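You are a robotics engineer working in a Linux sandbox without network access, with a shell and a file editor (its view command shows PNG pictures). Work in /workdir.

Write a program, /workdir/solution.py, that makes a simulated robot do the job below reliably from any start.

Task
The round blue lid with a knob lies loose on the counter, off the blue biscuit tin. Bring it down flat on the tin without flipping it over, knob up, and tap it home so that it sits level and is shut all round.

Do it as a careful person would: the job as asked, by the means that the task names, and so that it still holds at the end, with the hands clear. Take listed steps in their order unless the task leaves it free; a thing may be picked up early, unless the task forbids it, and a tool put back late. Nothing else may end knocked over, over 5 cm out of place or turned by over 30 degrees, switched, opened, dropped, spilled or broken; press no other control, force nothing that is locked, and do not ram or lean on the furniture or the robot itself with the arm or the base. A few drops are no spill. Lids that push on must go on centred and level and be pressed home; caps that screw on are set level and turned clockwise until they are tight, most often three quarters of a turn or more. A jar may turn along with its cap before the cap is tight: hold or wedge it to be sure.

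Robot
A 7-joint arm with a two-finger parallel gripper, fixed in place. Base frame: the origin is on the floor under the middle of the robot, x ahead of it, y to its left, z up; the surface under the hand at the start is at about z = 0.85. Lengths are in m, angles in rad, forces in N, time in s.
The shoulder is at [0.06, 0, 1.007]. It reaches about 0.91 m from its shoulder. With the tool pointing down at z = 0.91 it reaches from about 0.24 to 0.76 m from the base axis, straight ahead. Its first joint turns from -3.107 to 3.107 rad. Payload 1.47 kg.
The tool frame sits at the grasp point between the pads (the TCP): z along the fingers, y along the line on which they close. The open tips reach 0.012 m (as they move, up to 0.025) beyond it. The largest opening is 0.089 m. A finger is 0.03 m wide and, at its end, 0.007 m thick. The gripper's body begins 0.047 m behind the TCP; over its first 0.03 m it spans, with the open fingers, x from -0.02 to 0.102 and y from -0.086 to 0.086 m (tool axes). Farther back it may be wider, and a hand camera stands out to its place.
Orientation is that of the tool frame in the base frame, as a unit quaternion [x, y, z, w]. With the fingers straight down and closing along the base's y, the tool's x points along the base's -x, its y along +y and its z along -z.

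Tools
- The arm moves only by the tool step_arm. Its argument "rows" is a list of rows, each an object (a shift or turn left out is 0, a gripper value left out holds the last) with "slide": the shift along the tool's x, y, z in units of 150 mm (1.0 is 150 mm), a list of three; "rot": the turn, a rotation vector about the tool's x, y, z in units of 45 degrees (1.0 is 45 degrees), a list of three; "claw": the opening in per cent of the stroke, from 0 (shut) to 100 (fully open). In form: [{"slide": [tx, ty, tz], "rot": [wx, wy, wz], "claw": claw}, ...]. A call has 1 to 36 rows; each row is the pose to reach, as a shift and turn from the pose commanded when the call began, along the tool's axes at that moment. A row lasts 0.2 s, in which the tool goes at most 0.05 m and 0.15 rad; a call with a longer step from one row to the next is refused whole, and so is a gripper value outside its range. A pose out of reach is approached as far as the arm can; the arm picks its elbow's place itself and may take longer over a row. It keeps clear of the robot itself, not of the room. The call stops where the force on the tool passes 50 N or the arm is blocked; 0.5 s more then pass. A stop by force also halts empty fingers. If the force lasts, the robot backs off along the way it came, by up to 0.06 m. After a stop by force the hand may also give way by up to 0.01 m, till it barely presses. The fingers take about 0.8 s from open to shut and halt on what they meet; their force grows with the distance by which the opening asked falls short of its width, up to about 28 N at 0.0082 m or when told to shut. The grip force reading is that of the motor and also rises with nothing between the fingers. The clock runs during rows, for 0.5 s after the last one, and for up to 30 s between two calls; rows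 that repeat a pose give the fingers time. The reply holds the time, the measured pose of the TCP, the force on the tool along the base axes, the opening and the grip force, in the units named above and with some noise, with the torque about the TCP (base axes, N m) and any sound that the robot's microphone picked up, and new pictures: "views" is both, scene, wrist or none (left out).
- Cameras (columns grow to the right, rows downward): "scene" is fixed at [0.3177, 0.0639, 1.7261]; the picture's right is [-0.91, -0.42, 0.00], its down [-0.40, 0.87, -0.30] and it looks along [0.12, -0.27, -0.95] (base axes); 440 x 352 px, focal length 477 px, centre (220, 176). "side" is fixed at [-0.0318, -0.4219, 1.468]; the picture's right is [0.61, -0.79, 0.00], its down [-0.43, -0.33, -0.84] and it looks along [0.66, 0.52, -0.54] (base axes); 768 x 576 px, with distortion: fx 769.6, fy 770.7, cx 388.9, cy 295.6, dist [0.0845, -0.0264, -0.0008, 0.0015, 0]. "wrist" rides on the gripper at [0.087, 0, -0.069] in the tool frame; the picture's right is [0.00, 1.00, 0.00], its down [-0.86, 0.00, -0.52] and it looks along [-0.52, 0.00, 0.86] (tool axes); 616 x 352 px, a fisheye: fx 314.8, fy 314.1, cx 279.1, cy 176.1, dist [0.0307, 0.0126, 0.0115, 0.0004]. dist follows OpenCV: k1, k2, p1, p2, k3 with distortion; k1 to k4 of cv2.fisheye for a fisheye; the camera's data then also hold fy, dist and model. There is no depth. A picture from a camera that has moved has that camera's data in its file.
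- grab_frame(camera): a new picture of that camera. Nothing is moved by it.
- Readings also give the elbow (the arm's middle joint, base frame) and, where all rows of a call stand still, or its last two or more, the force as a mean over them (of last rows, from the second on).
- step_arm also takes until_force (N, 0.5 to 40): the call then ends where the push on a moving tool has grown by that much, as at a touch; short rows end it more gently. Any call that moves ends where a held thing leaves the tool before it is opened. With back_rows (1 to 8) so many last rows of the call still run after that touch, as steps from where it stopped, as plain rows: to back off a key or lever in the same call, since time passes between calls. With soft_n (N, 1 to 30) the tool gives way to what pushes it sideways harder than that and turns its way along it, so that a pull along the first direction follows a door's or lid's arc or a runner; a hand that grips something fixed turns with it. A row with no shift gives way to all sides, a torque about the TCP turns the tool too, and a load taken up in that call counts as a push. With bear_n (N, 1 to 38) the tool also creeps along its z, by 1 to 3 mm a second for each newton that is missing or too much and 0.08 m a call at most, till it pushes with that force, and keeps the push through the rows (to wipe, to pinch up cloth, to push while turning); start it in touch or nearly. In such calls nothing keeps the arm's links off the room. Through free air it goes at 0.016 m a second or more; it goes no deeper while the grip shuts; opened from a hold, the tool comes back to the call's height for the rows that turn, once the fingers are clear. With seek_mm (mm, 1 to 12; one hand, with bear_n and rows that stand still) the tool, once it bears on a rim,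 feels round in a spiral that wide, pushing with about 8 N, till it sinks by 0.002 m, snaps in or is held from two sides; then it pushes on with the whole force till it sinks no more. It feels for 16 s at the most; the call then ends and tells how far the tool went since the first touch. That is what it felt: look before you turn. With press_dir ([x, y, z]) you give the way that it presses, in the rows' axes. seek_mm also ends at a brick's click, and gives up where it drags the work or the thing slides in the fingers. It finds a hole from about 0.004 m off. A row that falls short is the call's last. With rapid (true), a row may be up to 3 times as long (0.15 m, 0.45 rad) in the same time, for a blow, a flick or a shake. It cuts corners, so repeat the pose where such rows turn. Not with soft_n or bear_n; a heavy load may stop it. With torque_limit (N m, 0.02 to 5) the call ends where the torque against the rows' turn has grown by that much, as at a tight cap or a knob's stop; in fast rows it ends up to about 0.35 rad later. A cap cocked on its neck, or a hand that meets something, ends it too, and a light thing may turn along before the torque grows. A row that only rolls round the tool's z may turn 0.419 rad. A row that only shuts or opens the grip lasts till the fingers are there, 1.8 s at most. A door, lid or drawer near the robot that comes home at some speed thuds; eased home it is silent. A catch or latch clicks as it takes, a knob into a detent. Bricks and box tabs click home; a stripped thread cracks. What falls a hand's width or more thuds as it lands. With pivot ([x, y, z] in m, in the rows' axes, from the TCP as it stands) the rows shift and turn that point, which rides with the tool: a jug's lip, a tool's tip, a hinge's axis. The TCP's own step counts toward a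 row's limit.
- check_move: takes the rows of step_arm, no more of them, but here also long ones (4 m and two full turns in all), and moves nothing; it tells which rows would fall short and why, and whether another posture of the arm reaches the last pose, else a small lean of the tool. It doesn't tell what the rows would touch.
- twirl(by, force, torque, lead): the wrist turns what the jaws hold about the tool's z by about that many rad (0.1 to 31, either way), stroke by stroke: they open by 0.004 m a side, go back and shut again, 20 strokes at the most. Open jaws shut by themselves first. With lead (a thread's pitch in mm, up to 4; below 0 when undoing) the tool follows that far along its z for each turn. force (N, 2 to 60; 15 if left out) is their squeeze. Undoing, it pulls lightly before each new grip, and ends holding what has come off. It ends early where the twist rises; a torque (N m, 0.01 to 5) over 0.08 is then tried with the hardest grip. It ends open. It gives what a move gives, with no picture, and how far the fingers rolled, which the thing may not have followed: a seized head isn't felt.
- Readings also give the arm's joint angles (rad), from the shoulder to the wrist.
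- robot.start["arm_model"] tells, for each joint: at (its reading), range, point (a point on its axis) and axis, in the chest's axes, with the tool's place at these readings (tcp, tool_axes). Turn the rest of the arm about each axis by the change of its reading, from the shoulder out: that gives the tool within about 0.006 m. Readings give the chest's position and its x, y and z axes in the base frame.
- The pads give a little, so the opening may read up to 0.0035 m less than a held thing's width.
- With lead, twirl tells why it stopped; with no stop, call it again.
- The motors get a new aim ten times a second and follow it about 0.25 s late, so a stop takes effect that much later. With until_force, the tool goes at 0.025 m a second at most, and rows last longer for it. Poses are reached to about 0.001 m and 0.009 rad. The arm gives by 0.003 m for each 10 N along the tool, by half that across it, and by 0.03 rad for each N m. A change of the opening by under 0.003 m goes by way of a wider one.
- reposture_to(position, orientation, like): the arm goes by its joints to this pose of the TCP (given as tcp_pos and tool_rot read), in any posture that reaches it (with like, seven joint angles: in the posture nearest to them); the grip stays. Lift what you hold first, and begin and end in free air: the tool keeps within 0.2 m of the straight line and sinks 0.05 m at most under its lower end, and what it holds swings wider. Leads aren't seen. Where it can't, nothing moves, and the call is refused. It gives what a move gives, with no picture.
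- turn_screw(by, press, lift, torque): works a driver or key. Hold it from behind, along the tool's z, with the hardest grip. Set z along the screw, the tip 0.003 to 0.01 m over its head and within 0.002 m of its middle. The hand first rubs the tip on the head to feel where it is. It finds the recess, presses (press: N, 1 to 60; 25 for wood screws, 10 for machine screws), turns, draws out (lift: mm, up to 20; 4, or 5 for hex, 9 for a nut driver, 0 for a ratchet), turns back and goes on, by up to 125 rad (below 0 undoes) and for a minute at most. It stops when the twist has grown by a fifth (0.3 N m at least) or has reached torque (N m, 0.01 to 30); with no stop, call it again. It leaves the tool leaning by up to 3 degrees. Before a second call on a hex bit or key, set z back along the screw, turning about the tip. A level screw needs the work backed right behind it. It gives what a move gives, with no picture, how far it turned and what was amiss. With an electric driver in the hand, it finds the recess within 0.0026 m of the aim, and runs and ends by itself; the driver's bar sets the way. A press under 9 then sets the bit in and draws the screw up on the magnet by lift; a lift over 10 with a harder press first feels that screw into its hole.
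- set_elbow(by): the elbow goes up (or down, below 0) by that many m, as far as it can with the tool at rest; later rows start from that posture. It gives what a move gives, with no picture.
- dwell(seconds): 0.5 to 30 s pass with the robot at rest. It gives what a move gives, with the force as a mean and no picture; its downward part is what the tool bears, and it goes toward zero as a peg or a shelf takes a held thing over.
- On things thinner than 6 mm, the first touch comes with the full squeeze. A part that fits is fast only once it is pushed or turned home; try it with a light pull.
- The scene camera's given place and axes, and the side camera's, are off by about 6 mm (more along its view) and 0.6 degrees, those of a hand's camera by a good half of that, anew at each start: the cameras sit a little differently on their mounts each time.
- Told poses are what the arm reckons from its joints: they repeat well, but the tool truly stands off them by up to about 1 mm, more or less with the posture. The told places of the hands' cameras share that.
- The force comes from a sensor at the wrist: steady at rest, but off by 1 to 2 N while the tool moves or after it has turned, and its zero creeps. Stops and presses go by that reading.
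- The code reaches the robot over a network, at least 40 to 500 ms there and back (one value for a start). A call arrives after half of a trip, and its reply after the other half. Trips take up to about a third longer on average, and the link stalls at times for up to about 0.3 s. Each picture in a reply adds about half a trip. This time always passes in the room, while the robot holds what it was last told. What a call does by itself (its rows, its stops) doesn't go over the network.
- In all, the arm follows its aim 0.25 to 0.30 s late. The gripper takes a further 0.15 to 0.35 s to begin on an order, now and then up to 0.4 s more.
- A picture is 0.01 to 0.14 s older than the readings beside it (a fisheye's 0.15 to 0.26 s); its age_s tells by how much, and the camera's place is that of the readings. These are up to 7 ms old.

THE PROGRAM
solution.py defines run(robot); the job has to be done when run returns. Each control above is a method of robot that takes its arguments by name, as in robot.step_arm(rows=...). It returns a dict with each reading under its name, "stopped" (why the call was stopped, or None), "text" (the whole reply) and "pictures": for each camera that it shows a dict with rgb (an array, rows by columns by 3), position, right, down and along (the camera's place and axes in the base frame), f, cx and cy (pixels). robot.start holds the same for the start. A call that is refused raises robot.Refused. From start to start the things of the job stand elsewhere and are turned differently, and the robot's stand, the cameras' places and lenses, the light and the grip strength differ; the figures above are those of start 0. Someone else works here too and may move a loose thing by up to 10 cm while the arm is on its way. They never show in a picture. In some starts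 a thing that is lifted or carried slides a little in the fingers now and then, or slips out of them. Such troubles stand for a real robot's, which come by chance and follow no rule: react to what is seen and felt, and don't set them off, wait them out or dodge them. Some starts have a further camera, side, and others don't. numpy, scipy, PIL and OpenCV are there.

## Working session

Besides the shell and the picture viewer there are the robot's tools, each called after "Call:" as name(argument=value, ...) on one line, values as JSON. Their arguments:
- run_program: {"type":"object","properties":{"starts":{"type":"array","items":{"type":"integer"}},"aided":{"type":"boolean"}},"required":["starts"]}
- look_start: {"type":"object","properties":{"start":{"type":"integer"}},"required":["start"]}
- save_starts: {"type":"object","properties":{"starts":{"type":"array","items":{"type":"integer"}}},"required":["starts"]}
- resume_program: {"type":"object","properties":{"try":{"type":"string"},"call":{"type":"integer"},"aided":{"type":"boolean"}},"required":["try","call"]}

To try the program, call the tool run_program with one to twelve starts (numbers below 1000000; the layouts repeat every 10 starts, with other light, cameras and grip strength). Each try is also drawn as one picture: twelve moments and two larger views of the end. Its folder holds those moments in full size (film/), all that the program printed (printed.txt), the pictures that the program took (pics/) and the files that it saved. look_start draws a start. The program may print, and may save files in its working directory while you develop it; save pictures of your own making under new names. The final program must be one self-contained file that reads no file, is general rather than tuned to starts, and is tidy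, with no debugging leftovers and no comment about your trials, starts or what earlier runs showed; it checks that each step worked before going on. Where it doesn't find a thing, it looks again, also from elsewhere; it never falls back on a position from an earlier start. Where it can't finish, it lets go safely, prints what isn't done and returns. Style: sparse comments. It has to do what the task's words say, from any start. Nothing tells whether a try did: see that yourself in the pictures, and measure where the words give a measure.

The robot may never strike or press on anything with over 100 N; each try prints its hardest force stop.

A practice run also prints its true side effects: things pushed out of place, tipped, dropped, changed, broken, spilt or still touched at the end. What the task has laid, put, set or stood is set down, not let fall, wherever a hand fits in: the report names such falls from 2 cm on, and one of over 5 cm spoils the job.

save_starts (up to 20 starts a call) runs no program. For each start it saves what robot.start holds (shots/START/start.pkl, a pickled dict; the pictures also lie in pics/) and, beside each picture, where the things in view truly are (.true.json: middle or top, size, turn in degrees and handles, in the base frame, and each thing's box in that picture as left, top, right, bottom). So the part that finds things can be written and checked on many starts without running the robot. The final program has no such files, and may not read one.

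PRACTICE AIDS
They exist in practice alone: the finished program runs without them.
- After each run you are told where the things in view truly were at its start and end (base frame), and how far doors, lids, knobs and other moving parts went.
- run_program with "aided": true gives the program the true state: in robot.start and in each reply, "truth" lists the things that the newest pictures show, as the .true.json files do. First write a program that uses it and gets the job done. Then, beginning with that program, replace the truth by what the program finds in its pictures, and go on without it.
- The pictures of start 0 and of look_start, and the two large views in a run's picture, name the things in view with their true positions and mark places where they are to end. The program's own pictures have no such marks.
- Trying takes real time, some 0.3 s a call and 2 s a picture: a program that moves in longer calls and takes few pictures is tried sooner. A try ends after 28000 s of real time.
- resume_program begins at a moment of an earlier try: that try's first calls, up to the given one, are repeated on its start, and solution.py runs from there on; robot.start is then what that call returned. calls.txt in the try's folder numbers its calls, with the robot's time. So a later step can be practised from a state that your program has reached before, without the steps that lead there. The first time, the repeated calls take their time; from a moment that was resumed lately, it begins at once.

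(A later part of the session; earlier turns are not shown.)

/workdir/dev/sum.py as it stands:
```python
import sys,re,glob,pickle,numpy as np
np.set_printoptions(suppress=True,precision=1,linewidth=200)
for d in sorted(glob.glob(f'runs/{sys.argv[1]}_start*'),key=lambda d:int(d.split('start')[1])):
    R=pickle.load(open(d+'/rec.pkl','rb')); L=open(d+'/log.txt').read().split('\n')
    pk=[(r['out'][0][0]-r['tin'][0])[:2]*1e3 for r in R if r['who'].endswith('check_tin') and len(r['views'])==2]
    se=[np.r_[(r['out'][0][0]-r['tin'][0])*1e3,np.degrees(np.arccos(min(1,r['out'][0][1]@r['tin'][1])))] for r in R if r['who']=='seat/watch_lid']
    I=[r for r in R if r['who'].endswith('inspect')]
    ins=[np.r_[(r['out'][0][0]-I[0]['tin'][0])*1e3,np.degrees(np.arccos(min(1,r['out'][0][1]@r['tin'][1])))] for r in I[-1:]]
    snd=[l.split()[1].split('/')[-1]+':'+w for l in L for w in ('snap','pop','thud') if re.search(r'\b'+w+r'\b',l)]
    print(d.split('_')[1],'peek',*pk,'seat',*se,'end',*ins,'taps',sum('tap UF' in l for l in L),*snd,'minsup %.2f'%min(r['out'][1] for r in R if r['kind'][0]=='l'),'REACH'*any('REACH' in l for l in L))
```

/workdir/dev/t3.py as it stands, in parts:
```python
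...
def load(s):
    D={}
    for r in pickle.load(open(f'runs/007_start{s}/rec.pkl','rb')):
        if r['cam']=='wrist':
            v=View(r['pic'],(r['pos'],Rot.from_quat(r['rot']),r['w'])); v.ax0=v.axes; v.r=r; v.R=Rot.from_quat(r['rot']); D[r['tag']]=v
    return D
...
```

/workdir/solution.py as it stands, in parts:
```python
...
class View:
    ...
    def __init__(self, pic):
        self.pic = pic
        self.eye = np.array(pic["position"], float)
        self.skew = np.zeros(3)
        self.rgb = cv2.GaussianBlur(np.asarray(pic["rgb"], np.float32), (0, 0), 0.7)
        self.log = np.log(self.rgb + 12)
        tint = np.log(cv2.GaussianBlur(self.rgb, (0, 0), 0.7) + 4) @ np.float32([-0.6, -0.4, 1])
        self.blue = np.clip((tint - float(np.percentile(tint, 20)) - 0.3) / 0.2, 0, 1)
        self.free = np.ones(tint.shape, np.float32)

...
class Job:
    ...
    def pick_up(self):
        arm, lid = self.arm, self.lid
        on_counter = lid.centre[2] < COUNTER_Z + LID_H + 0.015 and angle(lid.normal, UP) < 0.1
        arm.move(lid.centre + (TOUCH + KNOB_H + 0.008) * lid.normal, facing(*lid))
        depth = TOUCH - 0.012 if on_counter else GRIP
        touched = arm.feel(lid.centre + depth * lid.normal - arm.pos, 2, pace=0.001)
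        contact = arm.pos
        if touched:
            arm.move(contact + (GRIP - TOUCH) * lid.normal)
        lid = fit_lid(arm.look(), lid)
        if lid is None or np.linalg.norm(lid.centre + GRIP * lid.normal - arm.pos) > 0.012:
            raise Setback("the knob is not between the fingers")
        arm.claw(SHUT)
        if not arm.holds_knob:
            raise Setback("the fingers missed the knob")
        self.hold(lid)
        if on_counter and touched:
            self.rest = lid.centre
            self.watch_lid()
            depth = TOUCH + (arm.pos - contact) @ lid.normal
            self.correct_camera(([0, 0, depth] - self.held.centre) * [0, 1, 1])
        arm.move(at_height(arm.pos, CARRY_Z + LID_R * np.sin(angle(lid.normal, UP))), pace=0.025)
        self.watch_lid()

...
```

Call:
run_program(starts=[280,271,202,295,226,248], aided=true)

```text
start 280: the program ran to its end; ended at 167 s after 95 calls; force stops 0; side effects: none; picture: runs/015_start280/film.png
truly, at the start (base frame, m): biscuit tin middle [0.477, -0.025, 0.892], turned 92.0 degrees; lid middle [0.54, -0.24, 0.867], turned -90.0 degrees; microwave high power button middle [0.645, 0.253, 1.043], slid to -0.0 (shut 0.0, open 0.001); microwave medium power button middle [0.645, 0.281, 1.043], slid to -0.0 (shut 0.0, open 0.001); microwave 10 s button middle [0.645, 0.26, 0.994], slid to -0.0 (shut 0.0, open 0.001)
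truly, at the end (base frame, m): biscuit tin middle [0.486, 0.073, 0.892], turned 91.0 degrees; lid middle [0.487, 0.073, 0.939], turned -38.0 degrees; microwave high power button middle [0.645, 0.253, 1.043], slid to -0.0 (shut 0.0, open 0.001); microwave 10 s button middle [0.645, 0.26, 0.994], slid to -0.0 (shut 0.0, open 0.001); microwave medium power button middle [0.645, 0.281, 1.043], slid to -0.0 (shut 0.0, open 0.001); microwave start button middle [0.645, 0.26, 0.961], slid to -0.0 (shut 0.0, open 0.001); microwave low power button middle [0.645, 0.309, 1.043], slid to -0.0 (shut 0.0, open 0.001); microwave 1 min button middle [0.645, 0.302, 0.994], slid to -0.0 (shut 0.0, open 0.001); microwave stop button middle [0.645, 0.302, 0.961], slid to -0.0 (shut 0.0, open 0.001)
truly, parts that move: microwave high power button slides from 0 (shut) to 1 (open) mm: -0 at the start, -0 to -0 on the way, -0 at the end; microwave medium power button slides from 0 (shut) to 1 (open) mm: -0 at the start, -0 to -0 on the way, -0 at the end; microwave 10 s button slides from 0 (shut) to 1 (open) mm: -0 at the start, -0 to -0 on the way, -0 at the end; microwave start button slides from 0 (shut) to 1 (open) mm: -0 at the start, -0 to -0 on the way, -0 at the end; microwave 1 min button slides from 0 (shut) to 1 (open) mm: -0 at the start, -0 to -0 on the way, -0 at the end; microwave low power button slides from 0 (shut) to 1 (open) mm: -0 at the start, -0 to -0 on the way, -0 at the end; microwave stop button slides from 0 (shut) to 1 (open) mm: -0 at the start, -0 to -0 on the way, -0 at the end
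Setback: the views of the tin do not agree
INJ drop 0.18
Setback: the lid is not seen in the fingers
The lid is on the tin, level and tapped home.
t 166.9 latched True

start 271: the program ran to its end; ended at 243 s after 143 calls; force stops 0; side effects: none; picture: runs/015_start271/film.png
truly, at the start (base frame, m): biscuit tin middle [0.475, 0.125, 0.892], turned 178.0 degrees; lid middle [0.54, -0.24, 0.867], turned -90.0 degrees
truly, at the end (base frame, m): biscuit tin middle [0.475, 0.125, 0.892], turned 178.0 degrees; lid middle [0.475, 0.125, 0.938], turned -22.0 degrees; microwave high power button middle [0.645, 0.253, 1.043], slid to -0.0 (shut 0.0, open 0.001); microwave 10 s button middle [0.645, 0.26, 0.994], slid to -0.0 (shut 0.0, open 0.001); microwave medium power button middle [0.645, 0.281, 1.043], slid to -0.0 (shut 0.0, open 0.001); microwave start button middle [0.645, 0.26, 0.961], slid to -0.0 (shut 0.0, open 0.001); microwave low power button middle [0.645, 0.309, 1.043], slid to -0.0 (shut 0.0, open 0.001); microwave 1 min button middle [0.645, 0.302, 0.994], slid to -0.0 (shut 0.0, open 0.001); microwave stop button middle [0.645, 0.302, 0.961], slid to -0.0 (shut 0.0, open 0.001)
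truly, parts that move: microwave high power button slides from 0 (shut) to 1 (open) mm: -0 at the start, -0 to -0 on the way, -0 at the end; microwave 10 s button slides from 0 (shut) to 1 (open) mm: -0 at the start, -0 to -0 on the way, -0 at the end; microwave medium power button slides from 0 (shut) to 1 (open) mm: -0 at the start, -0 to -0 on the way, -0 at the end; microwave start button slides from 0 (shut) to 1 (open) mm: -0 at the start, -0 to -0 on the way, -0 at the end; microwave low power button slides from 0 (shut) to 1 (open) mm: -0 at the start, -0 to -0 on the way, -0 at the end; microwave 1 min button slides from 0 (shut) to 1 (open) mm: -0 at the start, -0 to -0 on the way, -0 at the end; microwave stop button slides from 0 (shut) to 1 (open) mm: -0 at the start, -0 to -0 on the way, -0 at the end; microwave door turns from 0 (shut) to 100 (open) degrees: 0 at the start, 0 to 0 on the way, 0 at the end
Setback: a move was stopped in row 8: the held thing left the tool; the commanded pose is now the measured one
INJ drop 0.16
Setback: the lid is not seen in the fingers
Setback: a move was stopped in row 9: the held thing left the tool; the commanded pose is now the measured one
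Setback: a move was stopped in row 9: the held thing left the tool; the commanded pose is now the measured one
The lid is on the tin, level and tapped home.
t 243.2 latched True

start 202: the program ran to its end; ended at 139 s after 86 calls; force stops 0; side effects: none; picture: runs/015_start202/film.png
truly, at the start (base frame, m): biscuit tin middle [0.574, -0.003, 0.892], turned 121.0 degrees; lid middle [0.59, -0.29, 0.867], turned -90.0 degrees
truly, at the end (base frame, m): biscuit tin middle [0.575, -0.003, 0.892], turned 121.0 degrees; lid middle [0.575, -0.003, 0.938], turned -59.0 degrees; microwave high power button middle [0.695, 0.203, 1.043], slid to -0.0 (shut 0.0, open 0.001); microwave 10 s button middle [0.695, 0.21, 0.994], slid to -0.0 (shut 0.0, open 0.001); microwave medium power button middle [0.695, 0.231, 1.043], slid to -0.0 (shut 0.0, open 0.001); microwave start button middle [0.695, 0.21, 0.961], slid to -0.0 (shut 0.0, open 0.001); microwave low power button middle [0.695, 0.259, 1.043], slid to -0.0 (shut 0.0, open 0.001); microwave 1 min button middle [0.695, 0.252, 0.994], slid to -0.0 (shut 0.0, open 0.001); microwave stop button middle [0.695, 0.252, 0.961], slid to -0.0 (shut 0.0, open 0.001)
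truly, parts that move: microwave high power button slides from 0 (shut) to 1 (open) mm: -0 at the start, -0 to -0 on the way, -0 at the end; microwave 10 s button slides from 0 (shut) to 1 (open) mm: -0 at the start, -0 to -0 on the way, -0 at the end; microwave start button slides from 0 (shut) to 1 (open) mm: -0 at the start, -0 to -0 on the way, -0 at the end; microwave medium power button slides from 0 (shut) to 1 (open) mm: -0 at the start, -0 to -0 on the way, -0 at the end; microwave low power button slides from 0 (shut) to 1 (open) mm: -0 at the start, -0 to -0 on the way, -0 at the end; microwave 1 min button slides from 0 (shut) to 1 (open) mm: -0 at the start, -0 to -0 on the way, -0 at the end; microwave stop button slides from 0 (shut) to 1 (open) mm: -0 at the start, -0 to -0 on the way, -0 at the end
INJ drop 0.012
Setback: the lid is not seen in the fingers
The lid is on the tin, level and tapped home.
t 139.3 latched True

start 295: the program ran to its end; ended at 133 s after 82 calls; force stops 0; side effects: none; picture: runs/015_start295/film.png
truly, at the start (base frame, m): biscuit tin middle [0.64, 0.012, 0.893], turned 54.0 degrees; lid middle [0.64, -0.29, 0.867], turned -90.0 degrees
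truly, at the end (base frame, m): biscuit tin middle [0.641, -0.003, 0.893], turned 45.0 degrees; lid middle [0.64, -0.003, 0.939], turned -62.0 degrees; microwave high power button middle [0.745, 0.203, 1.043], slid to -0.0 (shut 0.0, open 0.001)
truly, parts that move: microwave high power button slides from 0 (shut) to 1 (open) mm: -0 at the start, -0 to -0 on the way, -0 at the end; microwave 10 s button slides from 0 (shut) to 1 (open) mm: -0 at the start, -0 to -0 on the way, -0 at the end; microwave medium power button slides from 0 (shut) to 1 (open) mm: -0 at the start, -0 to -0 on the way, -0 at the end; microwave start button slides from 0 (shut) to 1 (open) mm: -0 at the start, -0 to -0 on the way, -0 at the end; microwave low power button slides from 0 (shut) to 1 (open) mm: -0 at the start, -0 to -0 on the way, -0 at the end; microwave 1 min button slides from 0 (shut) to 1 (open) mm: -0 at the start, -0 to -0 on the way, -0 at the end; microwave stop button slides from 0 (shut) to 1 (open) mm: -0 at the start, -0 to -0 on the way, -0 at the end
INJ drop 0.005
Setback: the lid is not seen in the fingers
The lid is on the tin, level and tapped home.
t 133.4 latched True

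start 226: the program ran to its end; ended at 127 s after 84 calls; force stops 0; side effects: none; picture: runs/015_start226/film.png
truly, at the start (base frame, m): biscuit tin middle [0.697, -0.044, 0.894], turned 115.0 degrees
truly, at the end (base frame, m): biscuit tin middle [0.7, -0.045, 0.894], turned 115.0 degrees; lid middle [0.699, -0.045, 0.94], turned -52.0 degrees; microwave high power button middle [0.745, 0.153, 1.043], slid to -0.0 (shut 0.0, open 0.001); microwave 10 s button middle [0.745, 0.16, 0.994], slid to -0.0 (shut 0.0, open 0.001); microwave medium power button middle [0.745, 0.181, 1.043], slid to -0.0 (shut 0.0, open 0.001); microwave start button middle [0.745, 0.16, 0.961], slid to -0.0 (shut 0.0, open 0.001)
truly, parts that move: microwave high power button slides from 0 (shut) to 1 (open) mm: -0 at the start, -0 to -0 on the way, -0 at the end; microwave medium power button slides from 0 (shut) to 1 (open) mm: -0 at the start, -0 to -0 on the way, -0 at the end; microwave 10 s button slides from 0 (shut) to 1 (open) mm: -0 at the start, -0 to -0 on the way, -0 at the end; microwave start button slides from 0 (shut) to 1 (open) mm: -0 at the start, -0 to -0 on the way, -0 at the end; microwave low power button slides from 0 (shut) to 1 (open) mm: -0 at the start, -0 to -0 on the way, -0 at the end; microwave 1 min button slides from 0 (shut) to 1 (open) mm: -0 at the start, -0 to -0 on the way, -0 at the end; microwave stop button slides from 0 (shut) to 1 (open) mm: -0 at the start, -0 to -0 on the way, -0 at the end; microwave door turns from 0 (shut) to 100 (open) degrees: 0 at the start, 0 to 0 on the way, 0 at the end
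INJ drop 0.07
Setback: the lid is not seen in the fingers
The lid is on the tin, level and tapped home.
t 126.5 latched True

start 248: the program ran to its end; ended at 137 s after 98 calls; force stops 0; side effects: none; picture: runs/015_start248/film.png
truly, at the start (base frame, m): biscuit tin middle [0.64, -0.112, 0.894], turned -92.0 degrees; lid middle [0.59, -0.34, 0.867], turned -90.0 degrees
truly, at the end (base frame, m): biscuit tin middle [0.636, -0.131, 0.894], turned -102.0 degrees; lid middle [0.635, -0.132, 0.94], turned -60.0 degrees; microwave high power button middle [0.695, 0.153, 1.043], slid to -0.0 (shut 0.0, open 0.001); microwave 10 s button middle [0.695, 0.16, 0.994], slid to -0.0 (shut 0.0, open 0.001); microwave medium power button middle [0.695, 0.181, 1.043], slid to -0.0 (shut 0.0, open 0.001); microwave start button middle [0.695, 0.16, 0.961], slid to -0.0 (shut 0.0, open 0.001); microwave low power button middle [0.695, 0.209, 1.043], slid to -0.0 (shut 0.0, open 0.001); microwave 1 min button middle [0.695, 0.202, 0.994], slid to -0.0 (shut 0.0, open 0.001)
truly, parts that move: microwave high power button slides from 0 (shut) to 1 (open) mm: -0 at the start, -0 to -0 on the way, -0 at the end; microwave 10 s button slides from 0 (shut) to 1 (open) mm: -0 at the start, -0 to -0 on the way, -0 at the end; microwave medium power button slides from 0 (shut) to 1 (open) mm: -0 at the start, -0 to -0 on the way, -0 at the end; microwave start button slides from 0 (shut) to 1 (open) mm: -0 at the start, -0 to -0 on the way, -0 at the end; microwave 1 min button slides from 0 (shut) to 1 (open) mm: -0 at the start, -0 to -0 on the way, -0 at the end; microwave low power button slides from 0 (shut) to 1 (open) mm: -0 at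 the start, -0 to -0 on the way, -0 at the end; microwave stop button slides from 0 (shut) to 1 (open) mm: -0 at the start, -0 to -0 on the way, -0 at the end
INJ drop 0.11
Setback: the lid is not seen in the fingers
The lid is on the tin, level and tapped home.
t 137.3 latched True
```

```bash
cd /workdir; for s in 295 248; do echo == $s; grep -v "fit#\|scan\|search_lid" runs/015_start$s/log.txt | cut -c1-150 | head -42; done
```

```text
== 295
3.2   [ 346.7  -88.3 1090.3] F [0.2, -0.4, 0.1] T [0.07, 0.02, 0.02] w 0.0889    
9.6   [ 346.6  -88.4 1090.2] F [-0.2, -0.1, -0.2] T [0.02, -0.02, 0.02] w 0.0889    [-0.248, -0.6, -0.038, 2.225, -0.019, 1.517, -2.566]
12.8 measure_tin  [ 622.4   21.5 1054.3] F [-0.1, -0.1, -0.2] T [0.02, -0.01, 0.02] w 0.0889    
      pic wrist bis[640  12 893] t0 lid[ 640 -290  867] t0
15.3 measure_tin  [ 617.4  -85.1 1014.8] F [0.1, -0.1, -0.3] T [0.0, 0.01, 0.01] w 0.0889    
      pic wrist bis[640  12 893] t0 lid[ 640 -290  867] t0
17.2 measure_tin  [644.6   3.8 970.8] F [-0.1, -0.2, -0.4] T [0.03, 0.0, 0.01] w 0.0889    
      pic wrist bis[640  12 893] t0 lid[ 640 -290  867] t0
19.3 measure_tin  [ 644.5    3.4 1035.1] F [0.1, -0.6, -0.2] T [0.1, 0.0, 0.02] w 0.0889    
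22.4 measure_lid  [ 612.6 -283.8 1016.2] F [0.1, -0.2, 0.0] T [0.02, 0.01, 0.02] w 0.0889    
      pic wrist bis[640  12 893] t0 lid[ 640 -290  867] t0
24.4 measure_lid  [ 643.  -300.7  928.7] F [0.0, -0.1, 0.0] T [0.02, 0.01, 0.02] w 0.0489    
      pic wrist bis[640  12 893] t0 lid[ 640 -290  867] t0
25.9 pick_up  [ 642.9 -300.   906.8] F [-0.1, 0.1, -0.2] T [0.0, -0.01, 0.02] w 0.0489    
30.1 pick_up UF [ 642.4 -299.8  891.6] F [-0.3, 0.1, 0.9] T [0.0, -0.02, 0.0] w 0.0489 stopped in row 18: the force on the tool changed by as much as 
31.2 pick_up  [ 642.5 -300.   894.5] F [-0.1, 0.0, 0.2] T [0.01, -0.02, -0.01] w 0.0489    
      pic wrist bis[640  12 893] t0 lid[ 640 -290  867] t0
33.2 pick_up  [ 642.7 -299.7  894.6] F [0.9, 0.5, 0.2] T [0.07, -0.2, -0.02] w 0.0213    
      pic wrist bis[640  12 893] t0 lid[ 638 -292  867] t0
36.0 pick_up  [ 643.1 -299.8 1015.4] F [0.0, 0.1, -1.0] T [-0.02, -0.01, -0.01] w 0.0213    
      pic wrist bis[637  -3 893] t0 lid[ 638 -292  987] t1
41.0 seat/check_tin/carry  [645.6   1.8 998.4] F [-0.1, -0.1, -0.9] T [0.01, -0.04, 0.0] w 0.0213    
      pic wrist bis[637  -3 893] t0 lid[637   6 971] t0
42.7 seat/check_tin  [645.6   1.6 998.5] F [-0.2, -0.1, 0.1] T [0.02, -0.02, -0.01] w 0.0528    
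44.4 seat/check_tin  [645.6   1.6 998.3] F [0.0, 0.0, 0.1] T [-0.01, -0.01, 0.0] w 0.0    
46.5 seat/check_tin/peek/carry  [ 618.2  -80.  1016.6] F [0.2, 0.1, 0.3] T [-0.01, 0.02, 0.0] w 0.0    
      pic wrist bis[637  -3 893] t0 lid[639   8 948] t6
48.6 let_go/release  [ 618.4  -79.8 1016.6] F [0.2, 0.1, -0.1] T [-0.02, 0.03, -0.01] w 0.0489    
50.1 let_go/release  [ 619.3  -79.9 1046.7] F [0.0, 0.1, -0.1] T [-0.01, -0.02, 0.0] w 0.0489    
51.1 let_go  [ 618.7  -79.6 1069.8] F [-0.1, 0.0, 0.2] T [0.0, -0.02, 0.0] w 0.0489    
54.6 survey  [ 347.6   89.3 1089.6] F [0.0, 0.0, 0.1] T [-0.01, -0.01, -0.01] w 0.0889    
      pic wrist bis[637  -3 893] t0 lid[639   8 948] t6
56.9 survey  [ 268.3  215.  1090.5] F [-0.1, -0.1, 0.2] T [0.01, -0.02, -0.01] w 0.0889    
      pic scene bis[637  -3 893] t0 lid[639   8 948] t6
      pic wrist bis[637  -3 893] t0 lid[639   8 948] t6
      pic side bis[637  -3 893] t0 lid[639   8 948] t6
63.1 measure_lid  [ 609.9   -0.  1068.2] F [-0.3, 0.1, 0.2] T [-0.01, -0.05, -0.01] w 0.0889    
      pic wrist bis[637  -3 893] t0 lid[639   8 948] t6
64.9 measure_lid  [ 646.9    8.9 1018.2] F [-0.2, 0.2, 0.4] T [-0.03, -0.04, 0.01] w 0.0489    
      pic wrist bis[637  -3 893] t0 lid[639   8 948] t6
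66.4 pick_up  [645.4   6.9 998.7] F [-0.1, -0.2, 0.1] T [0.04, -0.02, -0.01] w 0.0489    
71.7 pick_up UF [647.1   5.4 975.8] F [0.1, 0.1, 0.2] T [-0.02, 0.02, 0.01] w 0.0489    [-0.066, 0.412, 0.148, 1.477, -0.175, 1.278, -2.473]
== 248
3.5   [ 346.4  -88.7 1089.6] F [0.8, -0.8, -2.1] T [0.12, 0.13, 0.02] w 0.089    
9.3   [ 346.5  -89.  1090.1] F [1.0, -0.8, -2.5] T [0.12, 0.16, 0.03] w 0.089    [-0.239, -0.602, -0.044, 2.227, -0.023, 1.517, -2.564]
12.3 measure_tin  [ 625.9 -106.2 1054.4] F [0.9, -0.9, -2.2] T [0.13, 0.14, 0.03] w 0.089    
      pic wrist bis[ 640 -112  894] t1 lid[ 590 -340  867] t0
14.3 measure_tin  [ 593.  -194.5 1015.4] F [0.8, -0.8, -2.2] T [0.11, 0.13, 0.03] w 0.089    
      pic wrist bis[ 640 -112  894] t1 lid[ 590 -340  867] t0
16.0 measure_tin  [ 640.6 -115.8  970.7] F [0.9, -0.8, -2.1] T [0.12, 0.14, 0.03] w 0.089    
      pic wrist bis[ 640 -112  894] t1 lid[ 590 -340  867] t0
17.6 measure_tin  [ 641.1 -115.6 1035.2] F [0.9, -0.7, -2.2] T [0.1, 0.15, 0.03] w 0.089    
20.2 measure_lid  [ 563.1 -331.  1016.7] F [1.5, -0.9, -3.3] T [0.14, 0.24, 0.05] w 0.089    
      pic wrist bis[ 640 -112  894] t1 lid[ 590 -340  867] t0
22.0 measure_lid  [ 590.2 -343.   933.1] F [1.4, -1.2, -3.1] T [0.18, 0.23, 0.04] w 0.0486    
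      pic wrist bis[ 640 -112  894] t1 lid[ 590 -340  867] t0
23.3 pick_up  [ 589.6 -342.3  911.7] F [1.4, -1.0, -3.2] T [0.15, 0.23, 0.04] w 0.0486    
28.0 pick_up UF [ 590.3 -343.1  891.9] F [0.1, -0.2, 0.5] T [0.02, 0.03, 0.0] w 0.0486 stopped in row 21: the force on the tool changed by as much as 
29.0 pick_up  [ 590.1 -343.1  895.1] F [0.1, 0.1, 0.0] T [-0.01, 0.01, 0.0] w 0.0486    
      pic wrist bis[ 640 -112  894] t1 lid[ 590 -340  867] t0
30.6 pick_up  [ 590.1 -343.   894.9] F [0.4, -0.1, -0.1] T [-0.06, 0.06, 0.02] w 0.0208    
      pic wrist bis[ 640 -112  894] t1 lid[ 589 -340  867] t0
33.2 pick_up  [ 590.3 -343.1 1016.4] F [0.1, -0.1, -1.2] T [0.01, 0.02, 0.0] w 0.0208    
      pic wrist bis[ 633 -131  894] t1 lid[ 590 -341  988] t1
35.8 seat/check_tin/carry  [ 617.8 -219.6 1014.7] F [-0.4, 0.4, -0.1] T [-0.06, -0.07, 0.0] w 0.0208    
      pic wrist bis[ 633 -131  894] t1 lid[ 617 -217  983] t3
37.4 seat/check_tin  [ 617.8 -219.8 1014.8] F [-0.4, 0.4, 1.1] T [-0.06, -0.05, 0.0] w 0.0528    
39.0 seat/check_tin  [ 617.8 -219.7 1014.6] F [-0.3, 0.4, 1.2] T [-0.05, -0.05, -0.01] w 0.0    
40.4 seat/check_tin/peek/carry  [ 596.1 -192.8 1020.6] F [-0.3, 0.2, 1.0] T [-0.02, -0.05, -0.01] w 0.0    
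      pic wrist bis[ 633 -131  894] t1 lid[ 615 -264  916] t31
42.0 let_go/release  [ 596.1 -193.  1020.5] F [-0.2, 0.2, 1.0] T [-0.01, -0.04, -0.01] w 0.0486    
43.5 let_go/release  [ 597.7 -191.2 1050.1] F [-0.6, 0.3, 1.1] T [-0.04, -0.07, -0.01] w 0.0486    
44.5 let_go  [ 597.5 -191.1 1070. ] F [-0.5, 0.5, 1.0] T [-0.07, -0.09, -0.01] w 0.0486    
48.3 survey  [ 346.4   88.1 1089.7] F [-1.0, 1.0, 2.7] T [-0.15, -0.16, -0.02] w 0.089    
      pic wrist bis[ 633 -131  894] t1 lid[ 615 -264  916] t31
50.4 survey  [ 268.4  215.4 1090.5] F [-1.8, 1.6, 4.4] T [-0.24, -0.28, -0.05] w 0.089    
      pic scene bis[ 633 -131  894] t1 lid[ 615 -264  916] t31
      pic wrist bis[ 633 -131  894] t1 lid[ 615 -264  916] t31
      pic side bis[ 633 -131  894] t1 lid[ 615 -264  916] t31
57.1 measure_lid  [ 575.7 -246.8 1071.8] F [-0.1, 0.3, 0.5] T [-0.05, -0.01, 0.0] w 0.089    
      pic wrist bis[ 633 -131  894] t1 lid[ 615 -264  916] t31
59.3 measure_lid  [ 613.2 -302.2  977.6] F [1.9, 0.6, 1.7] T [-0.21, 0.23, 0.15] w 0.0486    
      pic wrist bis[ 633 -131  894] t1 lid[ 615 -264  916] t31
60.6 pick_up  [ 613.8 -290.7  957.3] F [1.6, 0.6, 1.6] T [-0.19, 0.2, 0.12] w 0.0486    
65.6 pick_up UF [ 616.  -280.2  939.9] F [0.1, -0.1, -0.2] T [0.03, 0.01, 0.0] w 0.0486    [-0.632, 0.834, -0.035, 0.939, 0.487, 1.658, -2.831]
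```

```bash
cd /workdir; python dev/sum.py 015; for s in 280 271 202 295 226 248; do echo == $s; grep -h "pic wrist" runs/015_start$s/log.txt | uniq | sed 's/ *pic wrist //' | tr '\n' ';' | cut -c1-900; echo; done
```

```text
start202 peek [-0.   0.4] seat [0.2 0.2 4.7 0.5] end [0.6 0.1 2.9 0.3] taps 4 tap:snap minsup 0.41 
start226 peek [0.9 0.7] seat [ 0.1 -0.3  4.6  0.2] end [3.1 0.1 4.5 0.4] taps 4 release:snap minsup 0.01 
start248 peek [ -6.  -18.6] [-0.6  0. ] seat [-0.5  0.4 15.8  0.9] [-0.5  0.2 46.2  0.9] [-0.6 -0.4  4.5  0.1] end [ 1.5 -0.8  4.7  0.2] taps 4 release:snap minsup 0.01 
start271 peek [0.5 0.6] seat [0.3 0.3 4.7 0.3] end [0.2 0.2 2.9 0.6] taps 4 tap:snap minsup 0.17 
start280 peek [0.5 0.1] seat [0.4 0.3 4.3 0.4] end [0.5 0.2 4.2 0.4] taps 4 release:snap minsup 0.09 
start295 peek [ -1.8 -14.5] seat [0.9 0.  5.2 0.2] end [ 2.6 -0.   3.1  0.3] taps 4 tap:snap minsup 0.41 
== 280
bis[477 -25 892] t0 lid[ 540 -240  867] t0;bis[486  73 892] t0 lid[ 540 -240  867] t0;bis[486  73 892] t0 lid[ 540 -240  987] t1;bis[486  73 892] t0 lid[472 -20 989] t0;bis[486  73 892] t0 lid[462 -63 914] t29;bis[486  73 892] t0 lid[ 462  -63 1041] t29;bis[486  73 892] t0 lid[471 -18 988] t0;bis[486  73 892] t0 lid[487  23 982] t0;bis[486  73 892] t0 lid[487  72 972] t1;bis[486  73 892] t0 lid[486  73 957] t0;bis[486  73 892] t0 lid[487  73 939] t0;

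== 271
bis[475 125 892] t0 lid[ 540 -240  867] t0;bis[475 125 892] t0 lid[ 540 -241  868] t0;bis[475 125 892] t0 lid[ 541 -241  987] t0;bis[475 125 892] t0 lid[470  31 988] t3;bis[475 125 892] t0 lid[466 -12 914] t30;bis[475 125 892] t0 lid[471 -11 915] t30;bis[475 125 892] t0 lid[ 471  -10 1039] t30;bis[475 125 892] t0 lid[471  32 987] t0;bis[475 125 892] t0 lid[483  75 981] t4;bis[475 125 892] t0 lid[475 124 972] t0;bis[475 125 892] t0 lid[476 125 957] t1;bis[475 125 892] t0 lid[476 125 940] t1;bis[475 125 892] t0 lid[475 126 939] t0;bis[475 125 892] t0 lid[475 125 938] t0;

== 202
bis[574  -3 892] t0 lid[ 590 -290  867] t0;bis[574  -3 892] t0 lid[ 591 -290  867] t0;bis[574  -3 892] t0 lid[ 591 -290  988] t1;bis[574  -3 892] t0 lid[574 -16 971] t0;bis[574  -3 892] t0 lid[574 -20 948] t8;bis[574  -3 892] t0 lid[574 -19 999] t8;bis[574  -3 892] t0 lid[544 -90 988] t1;bis[574  -3 892] t0 lid[568 -53 983] t1;bis[574  -3 892] t0 lid[575  -4 971] t0;bis[574  -3 892] t0 lid[574  -4 958] t1;bis[574  -3 892] t0 lid[576  -3 956] t1;bis[574  -3 892] t0 lid[574  -4 958] t1;bis[575  -3 892] t0 lid[575  -3 940] t1;bis[575  -3 892] t0 lid[575  -3 939] t0;bis[575  -3 892] t0 lid[575  -3 938] t0;

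== 295
bis[640  12 893] t0 lid[ 640 -290  867] t0;bis[640  12 893] t0 lid[ 638 -292  867] t0;bis[637  -3 893] t0 lid[ 638 -292  987] t1;bis[637  -3 893] t0 lid[637   6 971] t0;bis[637  -3 893] t0 lid[639   8 948] t6;bis[637  -3 893] t1 lid[639   7 998] t6;bis[637  -3 893] t1 lid[610 -75 984] t2;bis[637  -3 893] t1 lid[607 -89 989] t0;bis[637  -3 893] t1 lid[631 -51 984] t0;bis[637  -3 893] t1 lid[637  -2 972] t0;bis[637  -3 893] t1 lid[637  -3 957] t0;bis[638  -3 893] t0 lid[638  -3 941] t0;bis[638  -3 893] t0 lid[639  -3 940] t0;bis[639  -3 894] t1 lid[638  -3 939] t1;bis[641  -3 893] t0 lid[640  -3 939] t0;

== 226
bis[697 -44 894] t1 lid[ 640 -340  867] t0;bis[697 -44 894] t1 lid[ 641 -340  867] t0;bis[697 -44 894] t1 lid[ 628 -333  988] t1;bis[697 -44 894] t1 lid[ 684 -114  988] t1;bis[697 -44 894] t1 lid[ 673 -181  915] t30;bis[697 -44 894] t1 lid[ 657 -175 1043] t30;bis[697 -44 894] t1 lid[ 661 -128  989] t0;bis[697 -44 894] t1 lid[686 -92 984] t0;bis[697 -44 894] t1 lid[696 -45 973] t1;bis[697 -44 894] t1 lid[697 -45 957] t1;bis[697 -44 894] t1 lid[696 -44 957] t1;bis[697 -45 894] t1 lid[696 -45 940] t1;bis[697 -45 894] t1 lid[697 -45 940] t1;bis[698 -44 894] t1 lid[697 -45 940] t1;bis[700 -45 894] t1 lid[699 -45 940] t1;

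== 248
bis[ 640 -112  894] t1 lid[ 590 -340  867] t0;bis[ 640 -112  894] t1 lid[ 589 -340  867] t0;bis[ 633 -131  894] t1 lid[ 590 -341  988] t1;bis[ 633 -131  894] t1 lid[ 617 -217  983] t3;bis[ 633 -131  894] t1 lid[ 615 -264  916] t31;bis[ 633 -131  894] t1 lid[ 596 -255 1042] t28;bis[ 633 -131  894] t1 lid[ 593 -191  989] t4;bis[ 633 -131  894] t1 lid[ 586 -209  989] t1;bis[ 633 -131  894] t1 lid[ 617 -176  984] t0;bis[ 633 -131  894] t1 lid[ 633 -132  972] t3;bis[ 633 -131  894] t1 lid[ 633 -132  958] t0;bis[ 633 -131  894] t1 lid[ 634 -131  958] t1;bis[ 633 -131  894] t1 lid[ 633 -130  957] t1;bis[ 633 -131  894] t1 lid[ 634 -130  951] t0;bis[ 633 -131  894] t1 lid[ 634 -130  982] t0;bis[ 633 -131  894] t1 lid[ 585 -209  989] t0;bis[ 633 -131  894] t1 lid[ 617 -177  984] t0;bis[ 633 -131  894] t1 lid[ 632 -131  972] t0;bis[ 633 -131  894] t1 lid[ 632 -130  957] t1;bis[ 633 -131  894] t1 l
```

```bash
cd /workdir; ls runs/015_start295/film runs/015_start295/pics | head -60; for f in runs/0*/log.txt; do python - "$f" <<'E'
import sys,re
L=open(sys.argv[1]).read().split('\n'); prev=None; last=''
for l in L:
    m=re.search(r'bis\[\s*(-?\d+)\s+(-?\d+)',l)
    if m:
        p=(int(m[1]),int(m[2]))
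        if prev and abs(p[0]-prev[0])+abs(p[1]-prev[1])>5: print(sys.argv[1][5:-8],prev,p,last[:70])
        prev=p
    elif l[:1].isdigit(): last=l
E
done
```

```text
runs/015_start295/film:
00_0s.png
01_15s.png
02_30s.png
03_41s.png
04_55s.png
05_63s.png
06_72s.png
07_84s.png
08_95s.png
09_107s.png
10_122s.png
11_133s.png

runs/015_start295/pics:
000_scene.json
000_scene.png
000_side.json
000_side.png
000_wrist.json
000_wrist.png
005_wrist.json
005_wrist.png
008_wrist.json
008_wrist.png
010_wrist.json
010_wrist.png
014_wrist.json
014_wrist.png
016_wrist.json
016_wrist.png
021_wrist.json
021_wrist.png
023_wrist.json
023_wrist.png
026_wrist.json
026_wrist.png
028_wrist.json
028_wrist.png
034_wrist.json
034_wrist.png
040_wrist.json
040_wrist.png
042_scene.json
042_scene.png
043_wrist.json
043_wrist.png
044_side.json
044_side.png
047_wrist.json
047_wrist.png
049_wrist.json
049_wrist.png
053_wrist.json
053_wrist.png
056_wrist.json
056_wrist.png
059_wrist.json
059_wrist.png
061_wrist.json
009_start10 (477, -25) (480, -22) 73.3 pick_up  [ 479.6  -19.9 1016.1] F [0.3, 0.1, -1.3] T [0.0, 0.04, 
009_start10 (481, -22) (484, -18) 120.2 pick_up  [ 483.5  -17.3 1015.6] F [-0.5, -0.3, -1.7] T [0.06, -0
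009_start10 (484, -18) (487, -14) 166.8 pick_up  [ 486.   -12.5 1015.4] F [0.3, 0.2, -1.3] T [-0.04, 0.0
009_start10 (487, -14) (491, -11) 210.3 pick_up  [ 490.    -8.9 1015.2] F [-0.1, -0.4, -1.1] T [0.07, -0
009_start10 (491, -11) (495, -9) 256.8 pick_up  [ 492.8   -6.3 1015.6] F [0.3, -0.2, -1.4] T [0.03, 0.0
009_start10 (495, -9) (499, -6) 301.5 pick_up  [ 497.6   -4.3 1015. ] F [0.4, 0.2, -1.5] T [-0.03, 0.0
009_start10 (499, -6) (502, -3) 348.0 pick_up  [ 500.6   -1.6 1015.7] F [-0.3, 0.0, -1.2] T [0.0, -0.0
009_start16 (705, -42) (711, -43) 335.8 survey  [ 346.6   89.  1089.9] F [0.2, 0.2, 0.1] T [-0.02, 0.04,
010_start15 (640, 12) (659, 14) 103.4 inspect  [ 636.7   12.7 1010.1] F [0.0, 0.1, -0.2] T [-0.01, -0.
010_start18 (640, -112) (645, -114) 171.8 inspect  [ 638.7 -112.1 1010.6] F [0.0, 0.0, -0.1] T [-0.01, 0.0
010_start9 (671, -29) (721, 29) 211.2 survey  [ 346.3   88.7 1089.6] F [0.0, 0.1, -0.1] T [-0.02, 0.0,
010_start9 (721, 29) (746, 24) 314.4 survey  [ 322.8  142.2 1089.6] F [0.3, 0.3, 0.0] T [-0.04, 0.03,
013_start105 (640, 12) (636, -6) 28.0 pick_up  [ 638.6 -291.8 1016.3] F [0.5, 0.6, -2.3] T [-0.04, 0.07
013_start124 (643, 6) (643, 0) 35.3 pick_up  [ 644.3 -243.5 1014.4] F [0.0, -0.1, 0.5] T [0.02, -0.01
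014_start200 (477, -25) (490, 68) 13.9 measure_tin  [472.4 -25.9 970.9] F [-0.4, -0.5, 0.0] T [0.09, -0.
014_start211 (475, 125) (491, 50) 10.0 measure_tin  [474.4 122.1 971.8] F [0.1, -0.3, 0.1] T [0.04, 0.03
015_start248 (640, -112) (633, -131) 33.2 pick_up  [ 590.3 -343.1 1016.4] F [0.1, -0.1, -1.2] T [0.01, 0.02
015_start280 (477, -25) (486, 73) 16.4 measure_tin  [476.4 -26.1 971. ] F [0.5, 0.5, -0.5] T [-0.09, 0.0
015_start295 (640, 12) (637, -3) 36.0 pick_up  [ 643.1 -299.8 1015.4] F [0.0, 0.1, -1.0] T [-0.02, -0.0
```

```bash
cd /workdir; python - <<'E'
import cv2,numpy as np
d='runs/015_start295/pics/'
a=[cv2.imread(d+f) for f in ('000_side.png','044_side.png')]
b=[cv2.resize(cv2.imread(d+f),(768,439)) for f in ('023_wrist.png','026_wrist.png')]
cv2.imwrite('/tmp/a.png',np.vstack([np.hstack(a),np.hstack(b)]))
E
```

```text
(no output)
```

View /tmp/a.png

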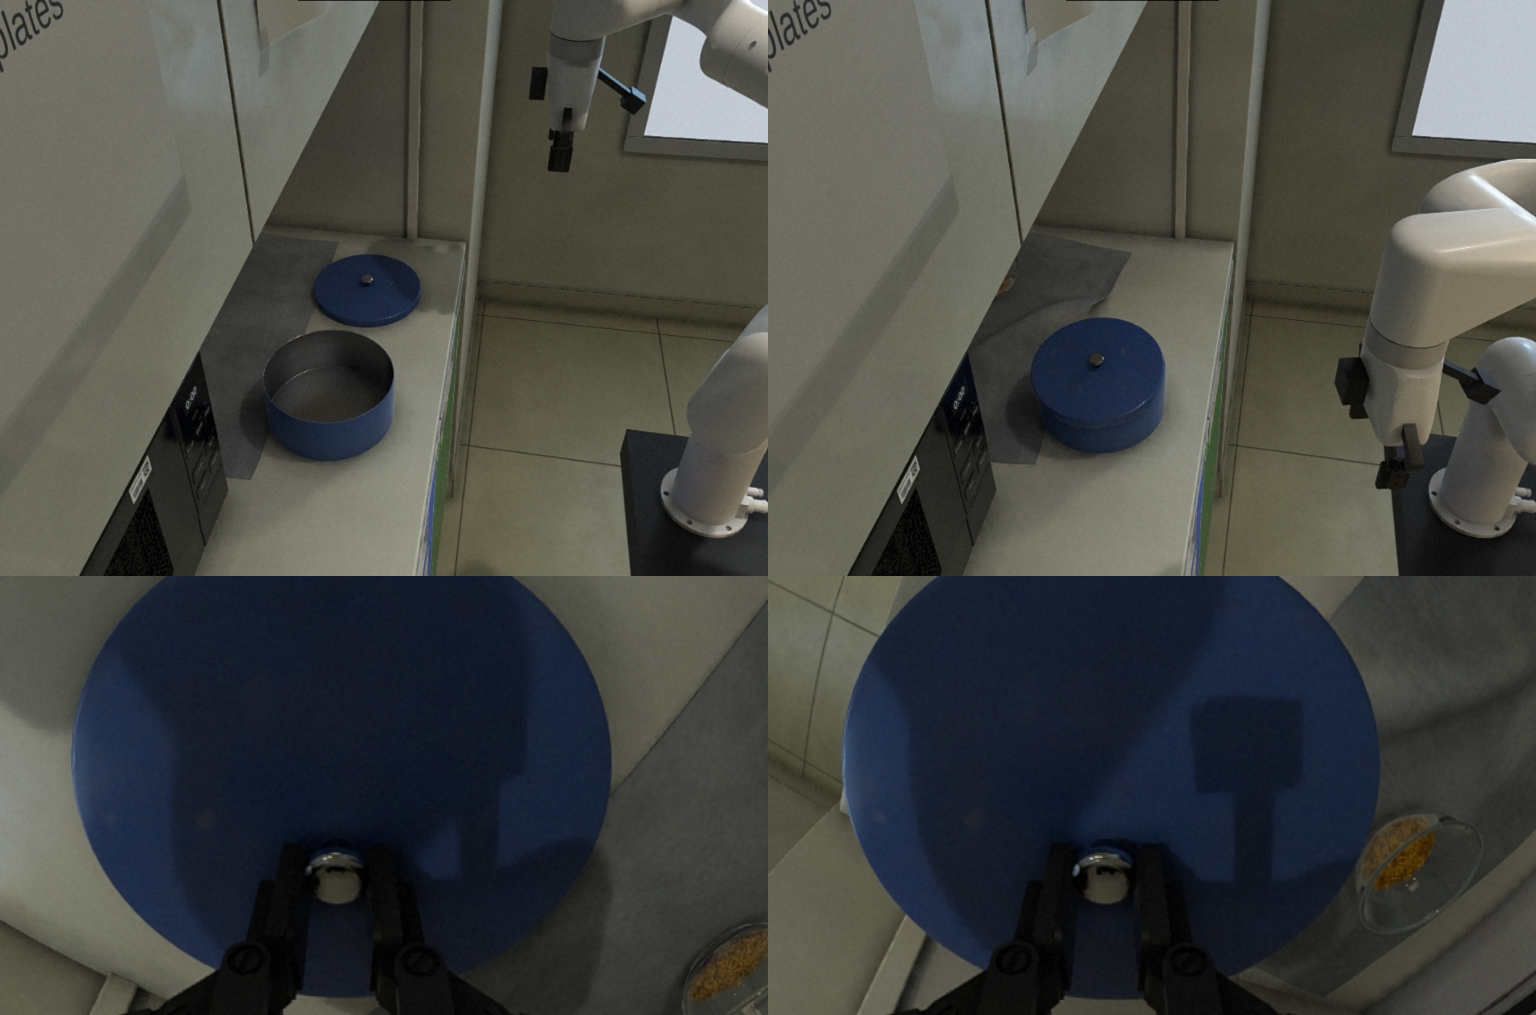

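```bash
cd /workdir; ls runs; for d in runs/*; do ls $d | tr '\n' ' '; echo; done | sort | uniq -c; python - <<'E'
import json,glob
for s in (4,5,6,8,9):
    names={}
    for f in glob.glob(f'shots/*{s}/pics/*.true.json')+glob.glob(f'shots/*{s}/*.true.json'):
        j=json.load(open(f)); j=j if isinstance(j,list) else j.get('things',j)
        for t in j: names[t['name']]=t
    print(s,[ (k) for k in names if 'micro' not in k])
E
```

```text
002_start0
003_start0
004_start0
005_start0
007_start1
007_start10
007_start2
007_start3
007_start4
007_start5
007_start6
007_start7
007_start8
007_start9
008_start11
008_start16
009_start10
009_start16
010_start14
010_start15
010_start18
010_start2
010_start7
010_start9
011_start9
012_start24
012_start25
012_start26
012_start28
012_start29
012_start36
012_start44
012_start9
013_start102
013_start104
013_start105
013_start114
013_start116
013_start124
014_start200
014_start211
014_start233
014_start257
014_start301
014_start303
015_start202
015_start226
015_start248
015_start271
015_start280
015_start295
     36 calls.txt film film.png log.txt pics printed.txt rec.pkl solution.py 
     10 calls.txt film film.png pics printed.txt rec.pkl solution.py 
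      5 calls.txt film film.png pics printed.txt solution.py 
4 ['biscuit tin', 'lid']
5 ['biscuit tin', 'lid']
6 ['biscuit tin']
8 ['biscuit tin']
9 ['biscuit tin', 'lid']
```

```bash
cd /workdir; cat > dev/cloth.py <<'E'
import sys,pickle,glob,cv2,numpy as np
ims=[]
for d in sys.argv[1:]:
    R=pickle.load(open(d+'/rec.pkl','rb'))
    r=[r for r in R if r['who'].startswith('pick_up') and r['views'][-1][0]['position'][2]>1.04]
    if not r: r=[r for r in R if r['who'].startswith('measure_lid') and r['views'][-1][0]['position'][2]>1.04][1:]
    if not r: continue
    im=r[0]['views'][-1][0]['rgb']; im=(255*(im/np.percentile(im,99)).clip(0,1)**.7).astype(np.uint8)[...,::-1]
    im=cv2.resize(im,(385,220))
    ims.append(cv2.putText(np.ascontiguousarray(im),d[5:]+(' touch' if 'correct_camera' in open(d+'/solution.py').read() else ''),(3,14),0,.5,(0,255,255)))
c=4; ims+=[ims[0]*0]*(-len(ims)%c)
cv2.imwrite('/tmp/a.png',np.vstack([np.hstack(ims[i:i+c]) for i in range(0,len(ims),c)]))
E
python dev/cloth.py $(ls -d runs/009*[45689] runs/01*[45689])
```

```text
Traceback (most recent call last):
  File "/workdir/dev/cloth.py", line 4, in <module>
    R=pickle.load(open(d+'/rec.pkl','rb'))
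                  ~~~~^^^^^^^^^^^^^^^^^^^
FileNotFoundError: [Errno 2] No such file or directory: 'runs/011_start9/rec.pkl'
```

View /tmp/a.png

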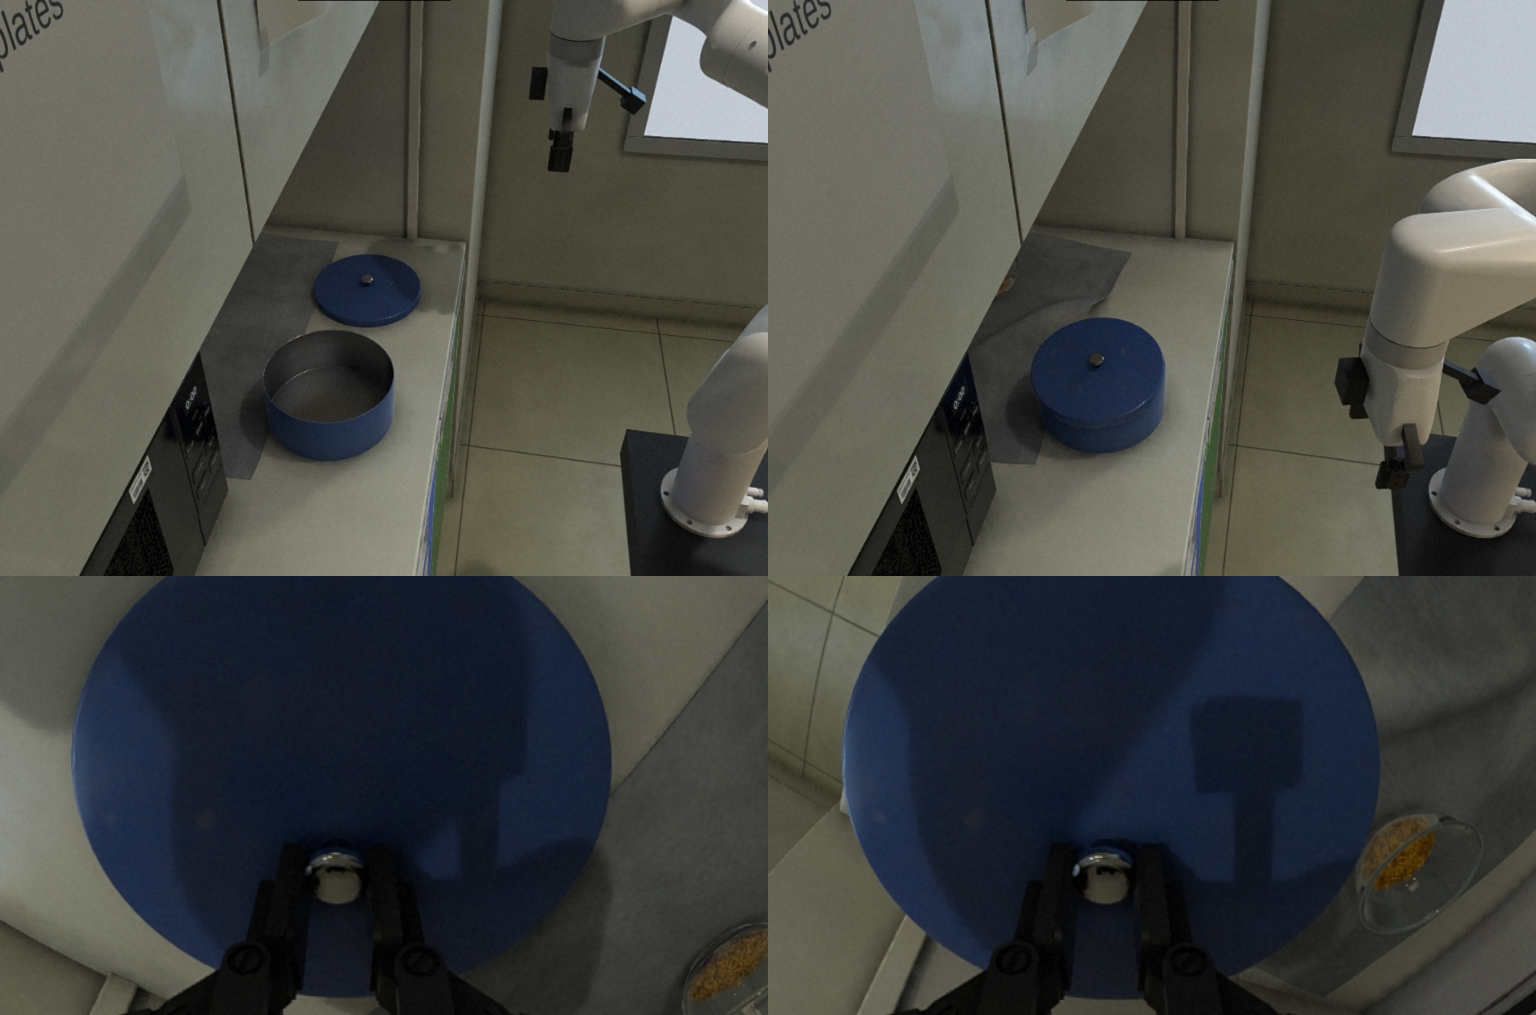

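```bash
cd /workdir; python dev/cloth.py $(ls -d runs/009*[45689] runs/01*[45689] | grep -v 011_)
```

```text
(no output)
```

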